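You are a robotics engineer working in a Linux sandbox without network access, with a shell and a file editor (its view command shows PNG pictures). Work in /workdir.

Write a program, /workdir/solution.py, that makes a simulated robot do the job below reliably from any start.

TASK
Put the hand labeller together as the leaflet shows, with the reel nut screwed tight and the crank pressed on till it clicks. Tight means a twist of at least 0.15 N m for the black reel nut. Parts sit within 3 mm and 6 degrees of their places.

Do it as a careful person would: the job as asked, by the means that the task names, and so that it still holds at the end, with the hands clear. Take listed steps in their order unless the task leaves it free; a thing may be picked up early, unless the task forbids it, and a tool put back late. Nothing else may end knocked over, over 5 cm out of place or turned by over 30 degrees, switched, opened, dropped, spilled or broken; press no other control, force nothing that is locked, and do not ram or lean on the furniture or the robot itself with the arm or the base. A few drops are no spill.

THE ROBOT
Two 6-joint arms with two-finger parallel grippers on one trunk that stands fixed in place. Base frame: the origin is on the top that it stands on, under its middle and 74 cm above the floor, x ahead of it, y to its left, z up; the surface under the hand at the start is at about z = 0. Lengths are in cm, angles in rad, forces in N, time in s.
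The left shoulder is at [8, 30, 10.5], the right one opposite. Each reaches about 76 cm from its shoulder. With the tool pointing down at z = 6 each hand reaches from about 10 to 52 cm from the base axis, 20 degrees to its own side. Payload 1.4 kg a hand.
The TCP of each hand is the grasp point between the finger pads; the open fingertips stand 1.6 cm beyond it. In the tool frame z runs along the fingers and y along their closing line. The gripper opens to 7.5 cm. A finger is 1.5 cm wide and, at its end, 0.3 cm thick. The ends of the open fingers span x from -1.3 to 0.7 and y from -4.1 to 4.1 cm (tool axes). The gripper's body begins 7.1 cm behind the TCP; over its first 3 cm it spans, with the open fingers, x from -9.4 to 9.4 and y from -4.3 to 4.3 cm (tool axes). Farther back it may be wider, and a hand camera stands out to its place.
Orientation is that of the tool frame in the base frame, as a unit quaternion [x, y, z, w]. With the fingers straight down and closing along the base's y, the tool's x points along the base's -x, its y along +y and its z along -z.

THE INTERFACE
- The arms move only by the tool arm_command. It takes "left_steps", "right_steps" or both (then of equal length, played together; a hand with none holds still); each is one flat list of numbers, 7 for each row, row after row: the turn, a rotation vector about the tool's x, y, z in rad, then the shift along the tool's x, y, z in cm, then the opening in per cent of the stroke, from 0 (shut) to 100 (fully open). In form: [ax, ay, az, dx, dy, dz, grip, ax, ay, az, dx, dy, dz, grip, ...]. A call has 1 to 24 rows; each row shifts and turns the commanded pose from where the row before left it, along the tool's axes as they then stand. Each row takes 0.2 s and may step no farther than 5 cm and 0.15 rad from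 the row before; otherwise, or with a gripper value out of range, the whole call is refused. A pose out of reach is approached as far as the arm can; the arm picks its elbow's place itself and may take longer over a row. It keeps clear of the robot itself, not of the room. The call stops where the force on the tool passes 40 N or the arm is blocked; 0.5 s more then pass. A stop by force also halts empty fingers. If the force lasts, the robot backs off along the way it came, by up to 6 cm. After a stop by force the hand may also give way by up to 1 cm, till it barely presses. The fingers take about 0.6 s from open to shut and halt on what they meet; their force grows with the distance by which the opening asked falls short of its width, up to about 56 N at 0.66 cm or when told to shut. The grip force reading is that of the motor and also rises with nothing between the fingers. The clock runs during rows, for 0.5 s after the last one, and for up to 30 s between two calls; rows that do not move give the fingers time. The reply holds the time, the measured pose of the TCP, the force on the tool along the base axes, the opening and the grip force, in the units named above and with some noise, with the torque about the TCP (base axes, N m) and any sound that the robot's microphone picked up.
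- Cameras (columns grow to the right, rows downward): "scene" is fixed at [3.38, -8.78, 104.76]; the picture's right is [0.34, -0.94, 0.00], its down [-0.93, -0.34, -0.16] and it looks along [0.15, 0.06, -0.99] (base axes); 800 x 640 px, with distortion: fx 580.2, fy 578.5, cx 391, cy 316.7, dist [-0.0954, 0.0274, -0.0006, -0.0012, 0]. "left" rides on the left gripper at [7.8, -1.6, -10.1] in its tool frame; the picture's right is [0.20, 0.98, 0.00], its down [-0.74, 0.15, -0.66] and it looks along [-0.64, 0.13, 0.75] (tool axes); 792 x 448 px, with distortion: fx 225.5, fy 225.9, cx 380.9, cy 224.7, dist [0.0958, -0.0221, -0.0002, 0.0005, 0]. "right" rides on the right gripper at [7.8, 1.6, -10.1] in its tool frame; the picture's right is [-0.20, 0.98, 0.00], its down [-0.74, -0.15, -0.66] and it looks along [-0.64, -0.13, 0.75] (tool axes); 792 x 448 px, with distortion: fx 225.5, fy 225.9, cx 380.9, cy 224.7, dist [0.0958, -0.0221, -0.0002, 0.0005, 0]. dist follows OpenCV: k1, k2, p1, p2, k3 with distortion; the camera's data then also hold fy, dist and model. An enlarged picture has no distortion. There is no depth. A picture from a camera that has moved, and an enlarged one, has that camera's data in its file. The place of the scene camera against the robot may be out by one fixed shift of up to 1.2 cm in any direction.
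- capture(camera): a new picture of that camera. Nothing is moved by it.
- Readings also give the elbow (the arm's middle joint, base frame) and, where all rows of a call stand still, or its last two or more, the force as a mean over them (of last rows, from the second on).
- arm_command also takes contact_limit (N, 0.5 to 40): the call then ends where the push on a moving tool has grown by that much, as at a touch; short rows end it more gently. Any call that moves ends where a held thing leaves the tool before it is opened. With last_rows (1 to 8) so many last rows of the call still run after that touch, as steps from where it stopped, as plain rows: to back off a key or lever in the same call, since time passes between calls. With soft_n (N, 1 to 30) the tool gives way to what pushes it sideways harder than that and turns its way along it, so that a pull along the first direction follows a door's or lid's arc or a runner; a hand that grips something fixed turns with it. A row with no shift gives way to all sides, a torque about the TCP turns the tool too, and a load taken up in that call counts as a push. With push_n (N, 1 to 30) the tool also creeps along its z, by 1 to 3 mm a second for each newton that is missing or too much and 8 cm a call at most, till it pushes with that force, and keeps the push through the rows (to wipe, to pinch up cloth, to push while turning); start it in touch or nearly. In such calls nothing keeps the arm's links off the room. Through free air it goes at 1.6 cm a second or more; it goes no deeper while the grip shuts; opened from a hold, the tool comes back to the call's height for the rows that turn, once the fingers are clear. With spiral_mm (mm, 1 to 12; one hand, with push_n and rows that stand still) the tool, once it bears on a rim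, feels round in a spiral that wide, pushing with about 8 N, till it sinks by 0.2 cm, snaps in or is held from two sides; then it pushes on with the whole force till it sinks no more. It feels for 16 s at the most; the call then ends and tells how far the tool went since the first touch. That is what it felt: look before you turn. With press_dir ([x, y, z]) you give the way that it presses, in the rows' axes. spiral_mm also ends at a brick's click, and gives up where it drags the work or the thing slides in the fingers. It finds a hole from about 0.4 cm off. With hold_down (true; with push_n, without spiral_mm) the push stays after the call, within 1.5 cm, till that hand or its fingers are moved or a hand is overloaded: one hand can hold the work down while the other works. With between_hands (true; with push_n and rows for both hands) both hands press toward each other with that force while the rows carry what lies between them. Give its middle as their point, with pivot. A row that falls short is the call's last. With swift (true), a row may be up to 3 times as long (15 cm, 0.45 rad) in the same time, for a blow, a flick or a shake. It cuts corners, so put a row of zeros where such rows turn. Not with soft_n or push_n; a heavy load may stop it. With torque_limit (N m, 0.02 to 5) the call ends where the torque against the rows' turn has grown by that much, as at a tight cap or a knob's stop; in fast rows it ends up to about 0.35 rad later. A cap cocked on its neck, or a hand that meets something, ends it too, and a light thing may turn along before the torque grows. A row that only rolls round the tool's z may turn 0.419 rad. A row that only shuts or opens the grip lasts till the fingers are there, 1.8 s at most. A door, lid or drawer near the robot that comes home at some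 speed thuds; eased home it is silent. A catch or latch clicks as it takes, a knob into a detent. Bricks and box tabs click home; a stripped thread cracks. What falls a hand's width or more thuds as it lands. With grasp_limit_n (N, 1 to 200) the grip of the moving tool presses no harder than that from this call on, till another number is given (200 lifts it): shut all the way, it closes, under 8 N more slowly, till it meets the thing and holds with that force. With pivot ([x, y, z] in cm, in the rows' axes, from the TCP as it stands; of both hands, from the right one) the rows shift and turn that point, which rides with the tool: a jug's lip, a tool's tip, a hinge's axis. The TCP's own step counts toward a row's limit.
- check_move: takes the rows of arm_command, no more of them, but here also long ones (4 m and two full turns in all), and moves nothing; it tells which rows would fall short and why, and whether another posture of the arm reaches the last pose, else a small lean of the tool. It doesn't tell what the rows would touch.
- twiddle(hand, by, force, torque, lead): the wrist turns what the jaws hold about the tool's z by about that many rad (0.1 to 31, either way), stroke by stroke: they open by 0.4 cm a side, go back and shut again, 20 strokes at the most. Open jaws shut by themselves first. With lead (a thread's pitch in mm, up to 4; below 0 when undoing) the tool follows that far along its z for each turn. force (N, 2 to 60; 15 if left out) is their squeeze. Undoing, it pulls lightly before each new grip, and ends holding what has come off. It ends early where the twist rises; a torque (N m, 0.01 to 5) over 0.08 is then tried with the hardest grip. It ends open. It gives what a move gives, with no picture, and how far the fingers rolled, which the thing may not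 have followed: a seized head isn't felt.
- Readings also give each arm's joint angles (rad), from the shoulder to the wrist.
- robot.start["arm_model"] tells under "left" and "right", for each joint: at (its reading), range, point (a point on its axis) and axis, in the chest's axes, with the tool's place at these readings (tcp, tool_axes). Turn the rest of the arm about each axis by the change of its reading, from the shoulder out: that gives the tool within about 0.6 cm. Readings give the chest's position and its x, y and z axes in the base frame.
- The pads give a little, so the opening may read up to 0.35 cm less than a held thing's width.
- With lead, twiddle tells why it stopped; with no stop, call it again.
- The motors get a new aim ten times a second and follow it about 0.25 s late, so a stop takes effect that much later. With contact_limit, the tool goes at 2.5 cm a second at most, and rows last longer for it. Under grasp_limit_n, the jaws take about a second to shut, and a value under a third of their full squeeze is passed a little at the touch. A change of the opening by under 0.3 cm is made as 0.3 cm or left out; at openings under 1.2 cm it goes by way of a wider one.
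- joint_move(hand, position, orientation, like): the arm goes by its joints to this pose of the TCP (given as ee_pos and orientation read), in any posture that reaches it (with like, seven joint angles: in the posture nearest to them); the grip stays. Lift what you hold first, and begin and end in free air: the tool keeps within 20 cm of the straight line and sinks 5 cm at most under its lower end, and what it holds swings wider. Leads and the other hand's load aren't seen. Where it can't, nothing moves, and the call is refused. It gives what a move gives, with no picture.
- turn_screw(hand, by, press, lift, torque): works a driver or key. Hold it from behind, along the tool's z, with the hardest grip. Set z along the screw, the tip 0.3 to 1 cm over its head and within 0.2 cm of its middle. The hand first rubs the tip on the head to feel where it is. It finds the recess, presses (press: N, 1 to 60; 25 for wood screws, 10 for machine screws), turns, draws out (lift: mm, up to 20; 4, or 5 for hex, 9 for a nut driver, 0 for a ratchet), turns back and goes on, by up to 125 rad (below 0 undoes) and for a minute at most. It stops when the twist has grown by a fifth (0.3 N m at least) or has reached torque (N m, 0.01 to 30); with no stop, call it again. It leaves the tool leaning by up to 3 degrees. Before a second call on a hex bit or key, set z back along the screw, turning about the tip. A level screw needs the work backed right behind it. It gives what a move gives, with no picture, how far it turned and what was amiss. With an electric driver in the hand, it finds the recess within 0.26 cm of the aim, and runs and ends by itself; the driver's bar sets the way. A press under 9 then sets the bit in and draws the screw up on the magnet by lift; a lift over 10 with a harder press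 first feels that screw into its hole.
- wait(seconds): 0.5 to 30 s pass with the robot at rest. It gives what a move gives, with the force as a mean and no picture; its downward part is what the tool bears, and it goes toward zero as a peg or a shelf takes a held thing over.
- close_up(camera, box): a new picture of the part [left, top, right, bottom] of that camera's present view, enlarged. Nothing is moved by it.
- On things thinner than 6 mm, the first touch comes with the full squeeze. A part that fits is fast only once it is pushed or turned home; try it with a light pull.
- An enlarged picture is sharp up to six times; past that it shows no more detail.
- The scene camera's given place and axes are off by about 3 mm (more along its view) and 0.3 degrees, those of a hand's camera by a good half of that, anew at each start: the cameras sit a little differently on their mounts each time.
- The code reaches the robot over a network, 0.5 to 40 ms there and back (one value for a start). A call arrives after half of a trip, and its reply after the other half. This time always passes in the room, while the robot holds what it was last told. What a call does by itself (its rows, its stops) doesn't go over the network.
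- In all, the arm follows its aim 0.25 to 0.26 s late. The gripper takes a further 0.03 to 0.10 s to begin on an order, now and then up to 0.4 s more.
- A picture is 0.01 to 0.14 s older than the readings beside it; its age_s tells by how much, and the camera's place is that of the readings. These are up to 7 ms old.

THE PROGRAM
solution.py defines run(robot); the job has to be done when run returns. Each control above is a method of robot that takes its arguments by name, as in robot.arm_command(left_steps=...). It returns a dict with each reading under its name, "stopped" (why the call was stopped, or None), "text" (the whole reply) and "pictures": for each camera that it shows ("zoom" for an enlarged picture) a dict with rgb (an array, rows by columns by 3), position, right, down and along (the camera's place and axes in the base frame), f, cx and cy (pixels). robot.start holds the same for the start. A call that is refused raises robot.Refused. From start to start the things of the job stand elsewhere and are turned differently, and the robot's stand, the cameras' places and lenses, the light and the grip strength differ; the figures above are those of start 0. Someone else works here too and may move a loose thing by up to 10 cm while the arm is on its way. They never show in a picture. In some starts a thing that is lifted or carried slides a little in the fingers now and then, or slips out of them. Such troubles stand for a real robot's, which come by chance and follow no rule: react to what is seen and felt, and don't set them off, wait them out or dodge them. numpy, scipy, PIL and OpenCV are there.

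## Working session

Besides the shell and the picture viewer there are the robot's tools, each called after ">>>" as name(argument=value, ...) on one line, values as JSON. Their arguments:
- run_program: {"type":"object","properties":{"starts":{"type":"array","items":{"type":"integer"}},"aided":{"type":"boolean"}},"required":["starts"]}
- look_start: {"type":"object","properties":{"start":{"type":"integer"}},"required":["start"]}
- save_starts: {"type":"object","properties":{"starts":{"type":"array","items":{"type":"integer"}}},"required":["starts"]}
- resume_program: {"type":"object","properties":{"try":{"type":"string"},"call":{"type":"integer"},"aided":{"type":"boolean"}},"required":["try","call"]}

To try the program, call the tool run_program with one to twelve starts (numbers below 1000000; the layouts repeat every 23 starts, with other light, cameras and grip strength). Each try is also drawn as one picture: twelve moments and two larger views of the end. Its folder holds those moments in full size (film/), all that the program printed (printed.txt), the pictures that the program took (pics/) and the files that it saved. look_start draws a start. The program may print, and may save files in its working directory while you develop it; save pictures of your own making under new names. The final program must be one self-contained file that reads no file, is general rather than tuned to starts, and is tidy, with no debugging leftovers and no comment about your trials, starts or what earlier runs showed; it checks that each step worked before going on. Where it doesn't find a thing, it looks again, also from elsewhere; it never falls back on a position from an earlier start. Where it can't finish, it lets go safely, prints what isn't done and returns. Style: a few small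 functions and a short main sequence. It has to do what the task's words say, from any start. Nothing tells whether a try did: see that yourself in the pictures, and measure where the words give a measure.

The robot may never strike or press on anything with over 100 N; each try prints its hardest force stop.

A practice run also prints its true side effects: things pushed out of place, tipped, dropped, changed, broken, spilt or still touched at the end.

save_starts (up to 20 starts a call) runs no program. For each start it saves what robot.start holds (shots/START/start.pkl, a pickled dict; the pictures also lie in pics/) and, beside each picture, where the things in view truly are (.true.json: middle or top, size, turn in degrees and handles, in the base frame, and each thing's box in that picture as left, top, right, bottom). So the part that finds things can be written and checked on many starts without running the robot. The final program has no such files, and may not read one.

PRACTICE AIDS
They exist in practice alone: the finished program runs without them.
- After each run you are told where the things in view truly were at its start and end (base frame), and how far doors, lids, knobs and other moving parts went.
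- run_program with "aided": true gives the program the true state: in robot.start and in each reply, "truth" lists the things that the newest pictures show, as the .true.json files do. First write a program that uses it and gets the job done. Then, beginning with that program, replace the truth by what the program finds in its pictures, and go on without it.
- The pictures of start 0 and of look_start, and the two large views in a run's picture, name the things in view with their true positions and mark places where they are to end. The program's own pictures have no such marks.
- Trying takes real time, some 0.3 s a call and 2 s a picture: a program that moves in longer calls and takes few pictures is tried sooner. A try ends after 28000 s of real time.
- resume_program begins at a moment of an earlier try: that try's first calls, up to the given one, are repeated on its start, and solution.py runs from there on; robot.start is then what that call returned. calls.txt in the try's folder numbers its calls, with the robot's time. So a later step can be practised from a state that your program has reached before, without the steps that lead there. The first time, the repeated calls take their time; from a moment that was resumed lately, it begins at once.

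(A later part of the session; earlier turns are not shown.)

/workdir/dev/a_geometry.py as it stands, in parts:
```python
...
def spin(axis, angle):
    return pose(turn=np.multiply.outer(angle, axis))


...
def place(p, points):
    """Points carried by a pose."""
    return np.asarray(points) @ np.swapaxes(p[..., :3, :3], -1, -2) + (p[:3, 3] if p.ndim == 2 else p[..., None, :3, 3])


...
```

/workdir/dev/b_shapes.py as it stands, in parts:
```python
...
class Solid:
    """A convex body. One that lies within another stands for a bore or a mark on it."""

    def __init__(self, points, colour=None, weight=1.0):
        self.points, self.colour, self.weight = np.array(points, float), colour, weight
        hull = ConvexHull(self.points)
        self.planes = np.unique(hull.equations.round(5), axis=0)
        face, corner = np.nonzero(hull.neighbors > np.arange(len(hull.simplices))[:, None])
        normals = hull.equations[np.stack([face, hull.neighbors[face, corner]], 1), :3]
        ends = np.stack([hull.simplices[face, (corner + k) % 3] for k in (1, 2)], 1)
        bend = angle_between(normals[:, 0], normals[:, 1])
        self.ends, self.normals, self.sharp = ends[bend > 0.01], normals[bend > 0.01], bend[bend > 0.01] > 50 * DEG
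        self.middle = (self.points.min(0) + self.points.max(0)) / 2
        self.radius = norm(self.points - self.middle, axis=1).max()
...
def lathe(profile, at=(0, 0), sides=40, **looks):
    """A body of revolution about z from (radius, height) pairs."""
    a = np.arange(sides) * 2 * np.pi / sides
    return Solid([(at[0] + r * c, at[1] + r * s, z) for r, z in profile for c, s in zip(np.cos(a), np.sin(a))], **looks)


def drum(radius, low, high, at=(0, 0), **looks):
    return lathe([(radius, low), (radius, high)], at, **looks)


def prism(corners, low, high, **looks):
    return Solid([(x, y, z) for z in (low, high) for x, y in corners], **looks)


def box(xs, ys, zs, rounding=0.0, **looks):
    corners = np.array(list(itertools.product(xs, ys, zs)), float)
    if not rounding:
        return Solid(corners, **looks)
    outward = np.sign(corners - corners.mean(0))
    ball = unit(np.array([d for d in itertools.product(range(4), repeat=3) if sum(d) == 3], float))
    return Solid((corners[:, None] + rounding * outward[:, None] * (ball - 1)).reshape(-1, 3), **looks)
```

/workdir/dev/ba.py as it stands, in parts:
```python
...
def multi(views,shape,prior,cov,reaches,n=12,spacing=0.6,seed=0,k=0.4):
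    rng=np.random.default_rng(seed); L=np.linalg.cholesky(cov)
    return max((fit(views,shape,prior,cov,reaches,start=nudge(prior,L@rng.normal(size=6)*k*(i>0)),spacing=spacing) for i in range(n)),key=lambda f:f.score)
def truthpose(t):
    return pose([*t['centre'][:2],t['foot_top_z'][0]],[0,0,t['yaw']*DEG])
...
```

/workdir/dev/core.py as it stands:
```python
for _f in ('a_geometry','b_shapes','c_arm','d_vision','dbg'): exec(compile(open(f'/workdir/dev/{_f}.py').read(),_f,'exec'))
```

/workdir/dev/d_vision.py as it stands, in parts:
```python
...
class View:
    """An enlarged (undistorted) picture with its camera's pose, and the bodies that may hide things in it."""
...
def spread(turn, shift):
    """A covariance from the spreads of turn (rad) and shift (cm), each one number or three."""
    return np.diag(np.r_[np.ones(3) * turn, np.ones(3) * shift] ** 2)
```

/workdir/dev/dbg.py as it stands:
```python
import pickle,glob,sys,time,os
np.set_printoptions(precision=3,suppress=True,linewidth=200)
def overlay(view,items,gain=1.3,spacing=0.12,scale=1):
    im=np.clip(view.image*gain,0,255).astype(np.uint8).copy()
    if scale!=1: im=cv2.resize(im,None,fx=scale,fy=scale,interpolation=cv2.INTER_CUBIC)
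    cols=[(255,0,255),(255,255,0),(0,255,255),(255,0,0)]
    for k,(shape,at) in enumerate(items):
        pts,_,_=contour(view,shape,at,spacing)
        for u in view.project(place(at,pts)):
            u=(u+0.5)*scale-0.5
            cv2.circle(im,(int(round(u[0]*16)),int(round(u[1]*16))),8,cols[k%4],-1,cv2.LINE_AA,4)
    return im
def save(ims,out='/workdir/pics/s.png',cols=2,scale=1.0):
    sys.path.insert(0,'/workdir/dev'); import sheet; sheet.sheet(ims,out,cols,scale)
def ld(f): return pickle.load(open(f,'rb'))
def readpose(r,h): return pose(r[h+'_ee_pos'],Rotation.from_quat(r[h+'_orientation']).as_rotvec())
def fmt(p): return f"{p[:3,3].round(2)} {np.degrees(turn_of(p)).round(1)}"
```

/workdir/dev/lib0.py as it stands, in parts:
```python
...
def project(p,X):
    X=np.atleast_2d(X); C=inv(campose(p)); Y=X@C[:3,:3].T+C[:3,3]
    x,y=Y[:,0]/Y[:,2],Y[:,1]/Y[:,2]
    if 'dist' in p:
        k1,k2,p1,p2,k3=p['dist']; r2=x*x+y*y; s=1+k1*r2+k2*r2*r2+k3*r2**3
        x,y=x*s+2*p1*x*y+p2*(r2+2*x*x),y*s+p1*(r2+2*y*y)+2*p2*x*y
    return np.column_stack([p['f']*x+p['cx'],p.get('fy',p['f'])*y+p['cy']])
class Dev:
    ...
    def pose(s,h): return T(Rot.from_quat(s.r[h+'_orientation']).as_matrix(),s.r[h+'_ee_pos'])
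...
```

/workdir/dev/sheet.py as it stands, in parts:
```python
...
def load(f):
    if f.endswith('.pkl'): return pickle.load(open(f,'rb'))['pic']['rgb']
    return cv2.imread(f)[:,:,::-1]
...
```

View /workdir/pics/s.png

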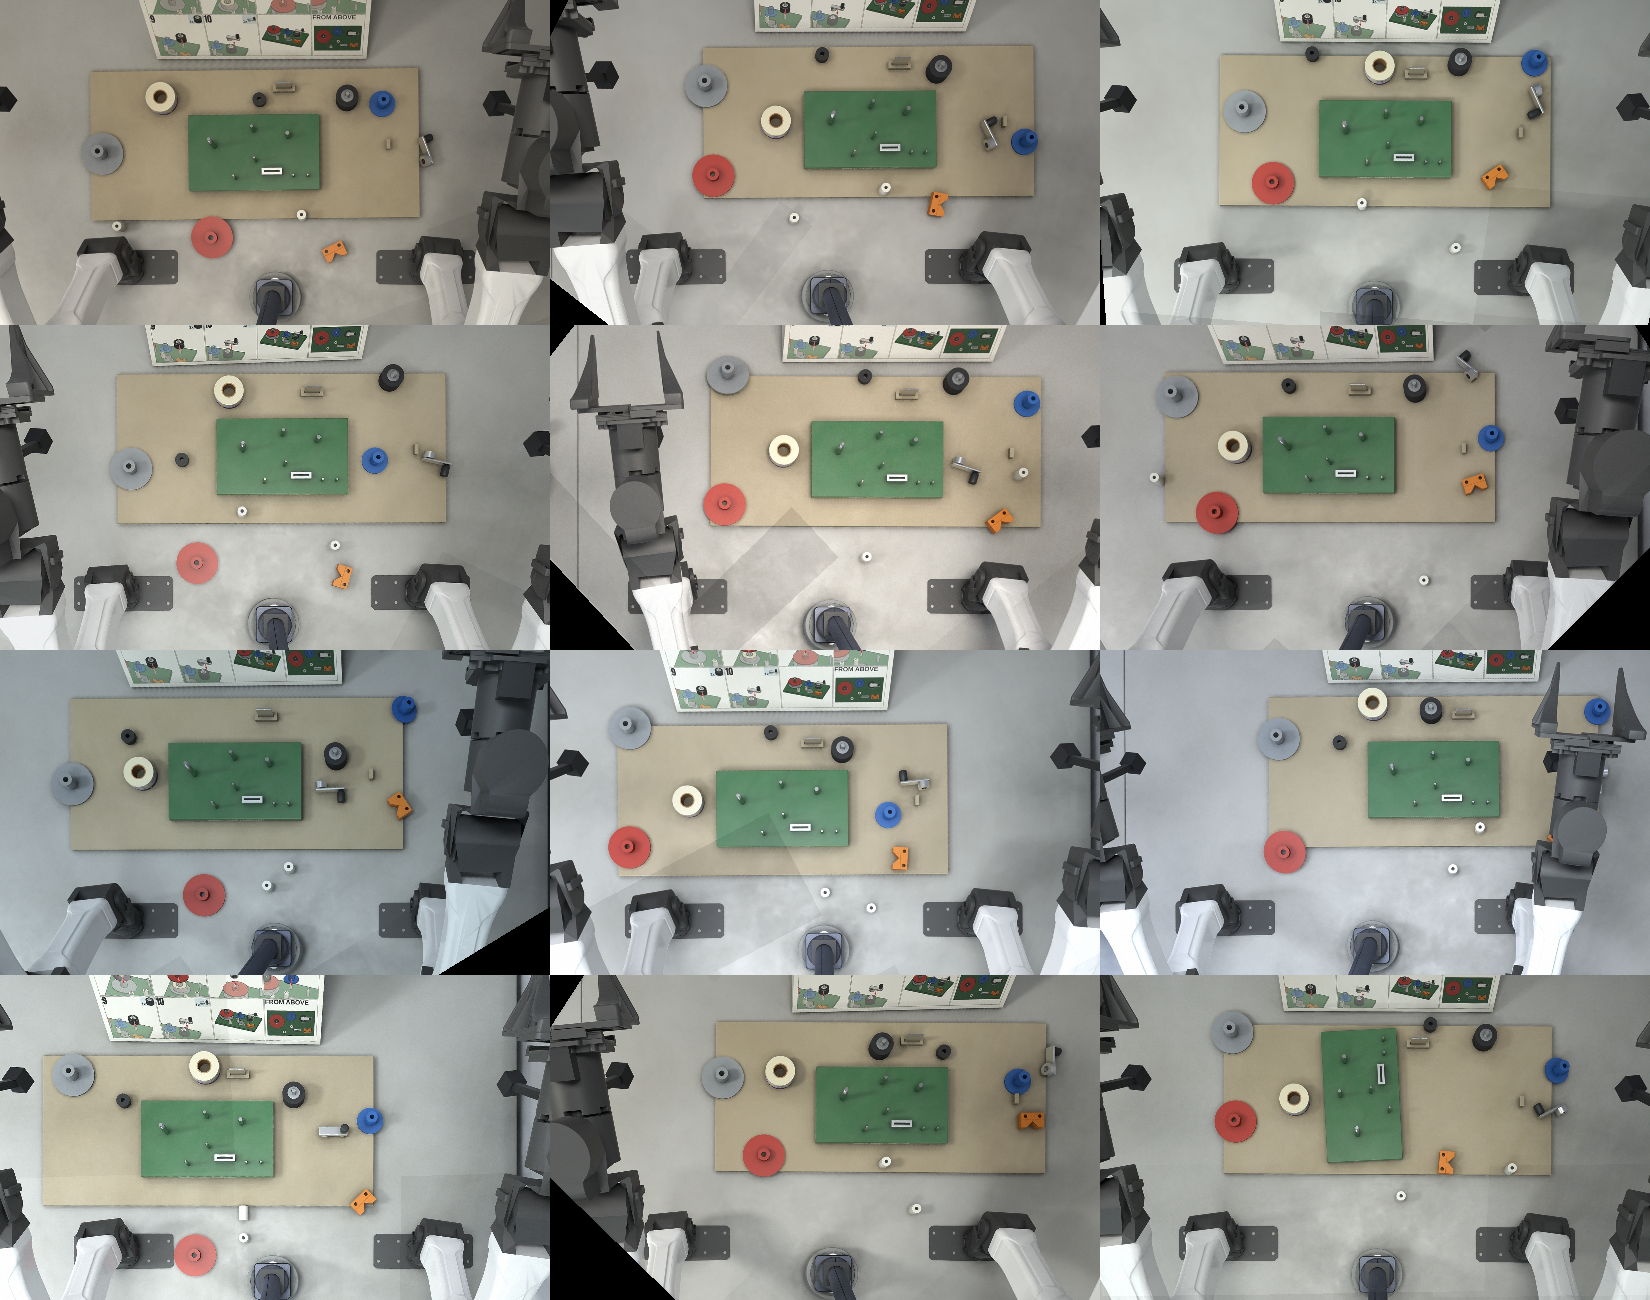

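```bash
cd /workdir; cat dev/fit_parts.py | cut -c1-260 | head -30; cat > /tmp/c.py <<'E'
exec(open('/workdir/dev/ba.py').read())
off={'hub':(3,.3),'roll':(2.2,2.2),'cover':(3,.26),'roller':(.62,2.8),'spool':(1.9,.3),'drum':(1.8,2.7),'nut':(.9,1.2),'nest':(0,1.6),'base':(2.5,1.2)}
out={}
for s in range(12):
    d=ld(f'runs/007_start{s}/p000_full.pkl'); v=View(d['pic']); T={t['name'].split()[-1]:t for t in d['truth']}
    B=multi([v],[box((-33,33),(-15,15),(0,.8))],truthpose(T['board']),spread(.005,1.0),[2,1,.5],n=3); sh=B.at[:3,3]-truthpose(T['board'])[:3,3]
    def col(P):
        u=v.project(P+sh).round().astype(int); return np.median(v.image[u[:,1].clip(0,639),u[:,0].clip(0,799)],0)
    rng=np.random.default_rng(0)
    board=col(place(truthpose(T['board']),rng.uniform([-32,-14,.8],[32,14,.8],(500,3))))
    table=col(rng.uniform([5,-20,0],[15,20,0],(500,3)))
    out.setdefault('raw board',[]).append(board); out.setdefault('table',[]).append(table/board*[160,145,115])
    for k,(r,z) in off.items():
        if k not in T or T[k]['tilt']>20: continue
        a=np.arange(20)*.314; out.setdefault(k,[]).append(col(place(truthpose(T[k]),np.c_[r*np.cos(a),r*np.sin(a)-.7*(k=='nest'),a*0+z]))/board*[160,145,115])
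for k,c in out.items(): print(k,' '.join(','.join(f'{x:.0f}' for x in a) for a in c))
E
python3 /tmp/c.py
```

```text
exec(open('/workdir/dev/ba.py').read())
import inspect
def flanged(R,t,r,h,b): return [drum(R,0,t),drum(r,t,h),drum(b,0,h)]
def hub(R=4.2,t=.25,r=1.15,h=2.6,b=.53): return flanged(R,t,r,h,b)
def cover(R=4.2,t=.25,r=1.2,h=1.4,b=.53): return flanged(R,t,r,h,b)
def spool(R=2.6,t=.25,r=1.1,h=2.9,b=.43): return flanged(R,t,r,h,b)
def roll(R=2.9,h=2.2,c=1.42,b=1.25): return [drum(R,0,h),drum(c,0,h),drum(b,0,h)]
def roller(R=.88,h=2.8,b=.33): return [drum(R,0,h),drum(b,0,h)]
def nut(R=1.27,h=1.3,b=.41): return [drum(R,0,h),drum(b,0,h)]
def drum_(R=2.2,h=2.7,c=1.15,h2=2.8,r=.45,top=4.0,tip=.33): return [drum(R,0,h),drum(c,0,h2),lathe([(r,h2),(r,top-.3),(tip,top)])]
def nest(a=2.2,y0=-1.45,y1=-.05,y2=1.45,h=1.6,hx=1.4,hy=-.75,b=.34,v=.15,e=1.25):
    return [box((-a,a),(y0,y1),(0,h))]+[prism([(0,y1),(0,v),(s*e,y2),(s*a,y2),(s*a,y1)],0,h) for s in(1,-1)]+[drum(b,0,h,(s*hx,hy)) for s in (1,-1)]
def plate(a=1.5,t=.15,h=3.4,A=2.1,B=.7,H=.9,ia=1.6,ib=.25): return [box((-a,a),(-t,t),(0,h)),box((-A,A),(-B,B),(0,H)),box((-ia,ia),(-ib,ib),(0,H))]
def crank(R=1.08,h=1.3,t=1.75,x0=-.75,x1=4.6,w=.75,rr=.15,kx=3.8,kr=.8,kt=4.0,kb=1.8,c=.3,b=.48):
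    a=np.linspace(0,np.pi/2,4)
    return [drum(R,0,h),box((x0,x1),(-w,w),(h,t),rr),lathe([(kr-c+c*np.sin(x),z+s*c*(np.cos(x)-1)) for x in a for z,s in((kt,1),(kb,-1))],(kx,0)),drum(b,0,h)]
FN=dict(hub=hub,cover=cover,spool=spool,roll=roll,roller=roller,nut=nut,drum=drum_,nest=nest,plate=plate,crank=crank)
FIX=dict(hub='R',cover='R',spool='R',roll='R',roller='h',nut='h',drum='R',nest='a',plate='h',crank='kt')
G=ld('dev/basegroups.pkl'); HAND=rough_hand(7.5); ims=[]
for name in sys.argv[1:]:
    fn=FN[name]; p={k:v.default for k,v in inspect.signature(fn).parameters.items()}; shape=fn(); groups=[]
    for run in ('runs/005_start2','runs/005_start9','runs/005_start7'):
        for i,t in enumerate(ld(run+'/truth.pkl')):
            if t['name'].split()[-1]!=name: continue
            tag=name+(str(i) if name=='roller' else '')
            if name=='crank': cands=[pose(t['centre'],[0,0,t['yaw']*DEG])@spin(X,s*t['tilt']*DEG)@pose([-1.75,0,-2]) for s in (1,-1)]
            elif t['tilt']>2: continue
            else: cands=[truthpose(t)]
            for f in sorted(glob.glob(f'{run}/p*_{tag}_?.pkl'))[1::2]+glob.glob(f'{run}/p*_s_{tag}.pkl'):
                d=ld(f); h=d['cam']; gs=[g for g in G if g['run']==run and g['cam']==h]Traceback (most recent call last):
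  File "/tmp/c.py", line 6, in <module>
    B=multi([v],[box((-33,33),(-15,15),(0,.8))],truthpose(T['board']),spread(.005,1.0),[2,1,.5],n=3); sh=B.at[:3,3]-truthpose(T['board'])[:3,3]
                                                          ~^^^^^^^^^
KeyError: 'board'
```

```bash
cd /workdir; cat >> dev/dbg.py <<'E'
def truth_of(s):
    import json
    d={}
    for f in sorted(glob.glob(f'/workdir/runs/007_start{s}/p*.pkl'))[:7]:
        for t in ld(f)['truth']: d[(t['name'],tuple(t['centre']))]=t
    for cam in ('scene','left','right'):
        for t in json.load(open(f'/workdir/shots/{s}/pics/000_{cam}.true.json'))['things']: d[(t['name'],tuple(t['centre']))]=t
    return list(d.values())
E
sed -i "s/for t in d\['truth'\]}/for t in truth_of(s)}/" /tmp/c.py; python3 /tmp/c.py
```

```text
raw board 136,122,99 144,132,110 140,134,112 158,149,127 179,162,136 140,130,110 132,130,115 172,165,146 150,146,130 173,167,146 134,123,103 142,133,111
table 181,172,158 200,197,180 193,185,169 193,181,162 198,195,176 181,176,161 179,174,159 178,172,154 210,203,184 171,163,146 206,204,187 188,185,171
hub 133,136,131 146,148,141 153,152,145 145,145,136 130,132,125 134,135,130 136,137,132 134,134,126 151,151,146 140,140,131 161,164,156 135,138,134
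roll 224,214,173 248,237,193 233,218,177 222,210,170 228,224,188 226,214,174 229,217,176 220,207,168 247,232,188 222,208,168 259,249,203 233,222,182
cover 196,105,92 195,85,72 192,80,68 200,113,98 192,94,82 172,70,61 183,86,76 175,73,61 204,99,87 184,102,90 210,93,80 178,73,62
roller 258,253,226 280,274,249 248,237,215 241,233,212 168,162,144 246,239,215 258,251,225 233,221,199 272,253,226 276,273,246 232,226,202
spool 51,82,129 41,72,117 45,79,129 61,94,139 51,83,128 51,83,132 37,66,109 68,100,144 50,80,127 52,82,122 43,75,122 38,70,116
drum 49,48,44 51,51,47 49,48,45 50,48,44 53,52,47 49,47,44 49,49,47 54,53,50 60,59,56 53,54,49 56,57,54 46,46,44
nut 60,60,55 61,62,58 56,55,52 74,72,67 61,61,57 55,56,52 58,58,56 59,58,54 70,69,65 62,60,57 58,59,56 53,55,51
nest 231,144,79 231,141,66 213,123,50 233,148,79 194,118,51 203,118,50 198,114,46 208,127,61 85,84,79 204,123,59 177,100,37 231,137,66
base 82,116,80 80,116,78 78,114,76 88,120,82 84,122,82 75,108,74 72,109,73 88,118,84 91,125,88 84,118,80 81,123,82 79,116,79
```

```bash
cd /workdir; python3 - <<'E'
import re
s=open('dev/b_shapes.py').read()
s=s.replace('''    """A convex body. One that lies within another stands for a bore or a mark on it."""

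    def __init__(self, points, colour=None, weight=1.0):
        self.points, self.colour, self.weight = np.array(points, float), colour, weight
''','''    """A convex body; its edges count by weight in a fit. An inner one stands for a bore or a mark on another."""

    def __init__(self, points, weight=1.0, inner=False):
        self.points, self.weight, self.inner = np.array(points, float), weight, inner
''')
s=s.replace('''def prism(''','''def bore(radius, low, high, at=(0, 0)):
    return drum(radius, low, high, at, inner=True)


def prism(''')
open('dev/b_shapes.py','w').write(s)
E
cat > dev/b2_parts.py <<'E'


# ---------------------------------------------------------------- the labeller, its board and the leaflet

def pin(at, radius, top):
    return lathe([(radius, 1.2), (radius, top - 0.35), (radius - 0.12, top)], at, sides=20, weight=2.0)


def flanged(radius, thickness, boss, height, hole):
    return [drum(radius, 0, thickness), drum(boss, thickness, height), bore(hole, 0, height)]


def rounded(radius, low, high, rounding, at):
    corner = [(rounding * (1 - np.sin(a)), rounding * (1 - np.cos(a))) for a in np.linspace(0, np.pi / 2, 4)]
    return lathe([(radius - r, z) for r, rise in corner for z in (low + rise, high - rise)], at, sides=24)


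def flip(height):
    return pose((0, 0, height), np.pi * X)


BOARD_TOP, BASE_TOP = 0.8, 1.2
SPINDLE, DRUM_PIN, SPOOL_PIN, SLOT = (-7.8, 1.2), (6.8, 3.0), (0.0, 4.2), (3.6, -4.0)
ROLLER_PINS, NEST_PINS = ((0.4, -1.8), (-3.6, -5.2)), ((7.8, -4.8), (10.6, -4.8))
PLATE_STAND = pose((6, 11, BOARD_TOP))
SPINS = spin(Z, np.arange(24) * 15 * DEG)
ONLY = np.eye(4)[None]

BOARD = [box((-33, 33), (-15, 15), (0, BOARD_TOP)), box((3.8, 8.2), (10.2, 11.8), (BOARD_TOP, 1.6)),
         box((26.4, 27.2), (-1.3, 0.3), (BOARD_TOP, 2.0))]
BASE = [box((-13, 13), (-7.5, 7.5), (0, BASE_TOP), 0.15), drum(0.5, BASE_TOP, 4.9, SPINDLE, sides=20, weight=2.0),
        lathe([(0.4, 4.9), (0.4, 6.25), (0.28, 6.6)], SPINDLE, sides=20, weight=2.0), pin(DRUM_PIN, 0.5, 3.9),
        pin(SPOOL_PIN, 0.4, 4.5), *(pin(at, 0.3, 4.4) for at in ROLLER_PINS), *(pin(at, 0.3, 2.5) for at in NEST_PINS),
        box((1.6, 5.6), (-4.65, -3.35), (BASE_TOP, 2.27), weight=2.0),
        box((2.05, 5.15), (-4.2, -3.8), (BASE_TOP, 2.27), weight=2.0, inner=True)]
LEAFLET = [Solid([(x, y + d, z) for x in (-21, 21) for y, z in ((0, 0.1), (19, 26.4)) for d in (0, 0.3)])]


class Kind:
    """What is known of a kind of part, in its own frame (origin under its middle, z up as it is fitted).

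    colour is that of the first solid; a grip is (point between the pads, width, headings in degrees);
    rests are the turns (degrees about x and y) in which it can lie; twins are the poses that look alike.
    """

    def __init__(self, name, shape, colour, grips, rests, twins=SPINS):
        self.name, self.shape, self.colour, self.grips, self.twins = name, shape, np.array(colour, float), grips, twins
        self.points = np.vstack([solid.points for solid in shape if not solid.inner])
        self.middle = (self.points.min(0) + self.points.max(0)) / 2
        self.radius = norm(self.points - self.middle, axis=1).max()
        self.round = len(twins) >= len(SPINS)
        self.rests = [spin(X, x * DEG) @ spin(Y, y * DEG) for x, y in rests]
        for rest in self.rests:
            rest[:3, 3] = -np.r_[place(rest, self.middle)[:2], place(rest, self.points)[:, 2].min()]


def either_way_up(twins, height):
    return np.concatenate([twins, flip(height) @ twins])


ROLLER = Kind("white roller", [drum(0.9, 0, 2.8), bore(0.33, 0, 2.8)], (245, 240, 215),
              [((0, 0, 1.6), 1.8, [0])], [(0, 0), (90, 0)], either_way_up(SPINS, 2.8))
NEST = Kind("orange nest",
            [box((-2.2, 2.2), (-1.45, -0.05), (0, 1.6)), *(bore(0.35, 0, 1.6, (x, -0.75)) for x in (-1.4, 1.4)),
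             *(prism([(0, -0.05), (0, 0.2), (1.2 * s, 1.45), (2.2 * s, 1.45), (2.2 * s, -0.05)], 0, 1.6) for s in (-1, 1))],
            (212, 126, 58), [((0, -0.2, 0.95), 4.4, [90, 270])], [(0, 0), (90, 0), (-90, 0), (0, 90), (0, -90)],
            np.array([np.eye(4), pose((0, 0, 1.6), np.pi * Y)]))
PLATE = Kind("peel plate", [box((-1.5, 1.5), (-0.15, 0.15), (0, 3.4))], (170, 170, 160),
             [((0, 0, 2.5), 0.3, [0])], [(90, 0)], either_way_up(SPINS[::12], 3.4))
HUB = Kind("grey hub", flanged(4.2, 0.3, 1.2, 2.6, 0.53), (140, 141, 133),
           [((0, 0, 1.6), 2.4, [0])], [(0, 0), (142.5, 0), (180, 0)])
ROLL = Kind("label roll", [drum(2.9, 0, 2.2), bore(1.45, 0, 2.2), bore(1.25, 0, 2.2)], (232, 222, 180),
            [((0, 0, 1.15), 5.8, [0])], [(0, 0), (90, 0)], either_way_up(SPINS, 2.2))
COVER = Kind("red cover", flanged(4.2, 0.26, 1.2, 1.4, 0.53), (190, 88, 76),
             [((0, 0, 1.15), 2.4, [0])], [(0, 0), (180, 0)])
NUT = Kind("black nut", [drum(1.28, 0, 1.25), bore(0.42, 0, 1.25)], (60, 60, 56),
           [((0, 0, 0.9), 2.6, [0])], [(0, 0), (90, 0)], either_way_up(SPINS, 1.25))
SPOOL = Kind("blue spool", flanged(2.6, 0.3, 1.1, 2.9, 0.43), (49, 80, 127),
             [((0, 0, 1.8), 2.2, [0])], [(0, 0), (120, 0), (180, 0)])
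DRUM = Kind("black drum", [drum(2.2, 0.1, 2.7), drum(1.2, 0, 2.8), lathe([(0.5, 2.8), (0.5, 3.65), (0.38, 4.0)], sides=20)],
            (51, 51, 47), [((0, 0, 1.5), 4.4, [0])], [(0, 0), (90, 0), (144, 0)])
CRANK = Kind("crank", [rounded(0.8, 1.8, 4.0, 0.3, (3.8, 0)), box((-0.9, 4.6), (-0.8, 0.8), (1.2, 1.7), 0.16),
                       drum(1.1, 0, 1.2), bore(0.53, 0, 1.2)], (55, 55, 52),
             [((0, 0, 0.85), 2.2, [0, 180]), ((3.8, 0, 3.0), 1.6, range(0, 360, 30))], [(95, 0), (-95, 0), (0, 0)], ONLY)
WOOD, GREEN, TABLE = np.array([(160, 145, 115), (82, 117, 80), (188, 184, 168)], float)
E
sed -i "s/'b_shapes',/'b_shapes','b2_parts',/" dev/core.py
cat > /tmp/c.py <<'E'
exec(open('/workdir/dev/ba.py').read())
ims=[]
for s in range(12):
    ds=[ld(f) for f in sorted(glob.glob(f'runs/007_start{s}/p*.pkl'))]; V=[View(d['pic']) for d in ds]; T={t['name'].split()[-1]:t for t in truth_of(s)}
    B=multi(V[:1],BOARD,truthpose(T['board']),spread(.005,1.0),[2,1,.5],n=3); B=fit(V[1:7],BOARD,B.at,spread(.01,1),[.4,.2,.15])
    A=multi(V[:1],BASE,truthpose(T['base']),spread(.005,1.0),[2,1,.5],n=3); A=fit(V[1:7],BASE,A.at,spread(.01,1),[.4,.2,.15])
    L=multi(V[:1],LEAFLET,B.at@pose((0,17.6,0)),spread([.003,.003,.03],[1,4,.2]),[3,1.5,.5],n=8,k=1)
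    K=fit(V[1:7],BOARD[2:],B.at,spread(1e-4,[.5,.5,.1]),[.6,.4,.2,.1],spacing=.1); H=fit(V[1:7],BOARD[1:2],B.at,spread(1e-4,[.5,.5,.1]),[.4,.2,.1],spacing=.1)
    print(s,f'{B.score:.2f} {A.score:.2f} {L.score:.2f}',fmt(inv(B.at)@A.at),'| leaflet',fmt(inv(B.at)@L.at),(T['leaflet']['centre'][1]-T['board']['centre'][1]),'| block',f'{K.score:.2f}',(inv(B.at)@K.at)[:3,3].round(2),f'{H.score:.2f}',(inv(B.at)@H.at)[:3,3].round(2))
    if s in(2,9): ims+=[overlay(V[0],[(BOARD,B.at),(LEAFLET,L.at),(BASE,A.at)],spacing=.5),overlay([v for v,d in zip(V,ds) if d['tag']=='crank'][0],[(BOARD,B.at)],spacing=.1)]
save(ims)
E
python3 /tmp/c.py
```

```text
0 0.65 0.71 0.51 [-0.02 -1.97  1.03] [1.3 0.6 0. ] | leaflet [ 1.87 17.57 -0.01] [ 0.   0.1 -0.7] -1.4000000000000004 | block 0.59 [-0.06 -0.22 -0.01] 0.73 [ 0.01  0.09 -0.  ]
1 0.69 0.70 0.49 [-0.   -2.05  1.4 ] [ 0.4 -0.1 -0.1] | leaflet [-1.56 14.84 -0.28] [-0.   0.  -0.2] 1.5999999999999996 | block 0.54 [-0.03 -0.13 -0.01] 0.63 [0.05 0.11 0.01]
2 0.70 0.67 0.68 [ 0.01 -1.98  1.19] [0.6 0.5 0.1] | leaflet [ 0.6  18.27  0.  ] [ 0.  0. -0.] 0.0 | block 0.58 [-0.06 -0.16 -0.01] 0.65 [ 0.06  0.09 -0.  ]
3 0.68 0.73 0.46 [ 0.01 -2.07  1.54] [ 0.6 -0.  -0.1] | leaflet [-4.23 17.74 -0.  ] [0.  0.  1.6] 5.1 | block 0.55 [-0.04  0.16 -0.  ] 0.73 [0.05 0.1  0.02]
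4 0.68 0.68 0.50 [-0.05 -2.08  1.51] [ 0.5 -0.1 -0. ] | leaflet [ 2.12 14.45 -0.15] [0.  0.1 0.1] -2.4000000000000004 | block 0.53 [-0.03 -0.14 -0.01] 0.73 [0.06 0.12 0.02]
5 0.67 0.68 0.50 [ 0.08 -2.05  1.35] [0.5 0.1 0. ] | leaflet [-0.31 17.45 -0.05] [-0.  -0.1  1.1] 0.5 | block 0.62 [-0.06 -0.17 -0.01] 0.55 [0.   0.11 0.  ]
6 0.73 0.70 0.52 [ 0.08 -2.07  1.39] [ 0.5  0.  -0. ] | leaflet [-0.09 17.92  0.08] [ 0.  -0.1  0.8] 0.1999999999999993 | block 0.68 [-0.08 -0.15 -0.01] 0.58 [0.01 0.12 0.01]
7 0.71 0.73 0.42 [-0.01 -2.01  1.19] [1.2 0.5 0. ] | leaflet [ 0.12 17.96 -0.  ] [ 0.   0.  -1.3] 0.0 | block 0.59 [-0.05 -0.21 -0.01] 0.76 [ 0.02  0.08 -0.01]
8 0.57 0.72 0.52 [ 0.01 -2.09  1.54] [ 0.9 -0.1 -0.1] | leaflet [-0.04 14.2  -0.21] [ 0.1  0.  -0. ] 0.0 | block 0.18 [0.43 0.38 0.01] 0.77 [ 0.    0.11 -0.01]
9 0.64 0.69 0.71 [-0.02 -1.92  1.  ] [ 1.   0.4 -0. ] | leaflet [ 1.46 18.03  0.08] [ 0.   0.1 -0.9] -1.4000000000000004 | block 0.43 [-0.04  0.08 -0.  ] 0.75 [ 0.01  0.11 -0.  ]
10 0.67 0.66 0.47 [ 0.04 -2.01  1.29] [ 0.5 -0.1 -0. ] | leaflet [ 3.13 15.39 -0.02] [-0.  -0.1  0. ] -3.200000000000001 | block 0.57 [-0.04 -0.16 -0.01] 0.61 [0.08 0.1  0.01]
11 0.69 0.72 0.68 [-5.18  0.28  1.62] [ 0.2 -0.2 93.2] | leaflet [ 0.53 18.29 -0.01] [0. 0. 0.] 0.0 | block 0.54 [-0.05 -0.14 -0.01] 0.60 [ 0.06  0.11 -0.01]
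```

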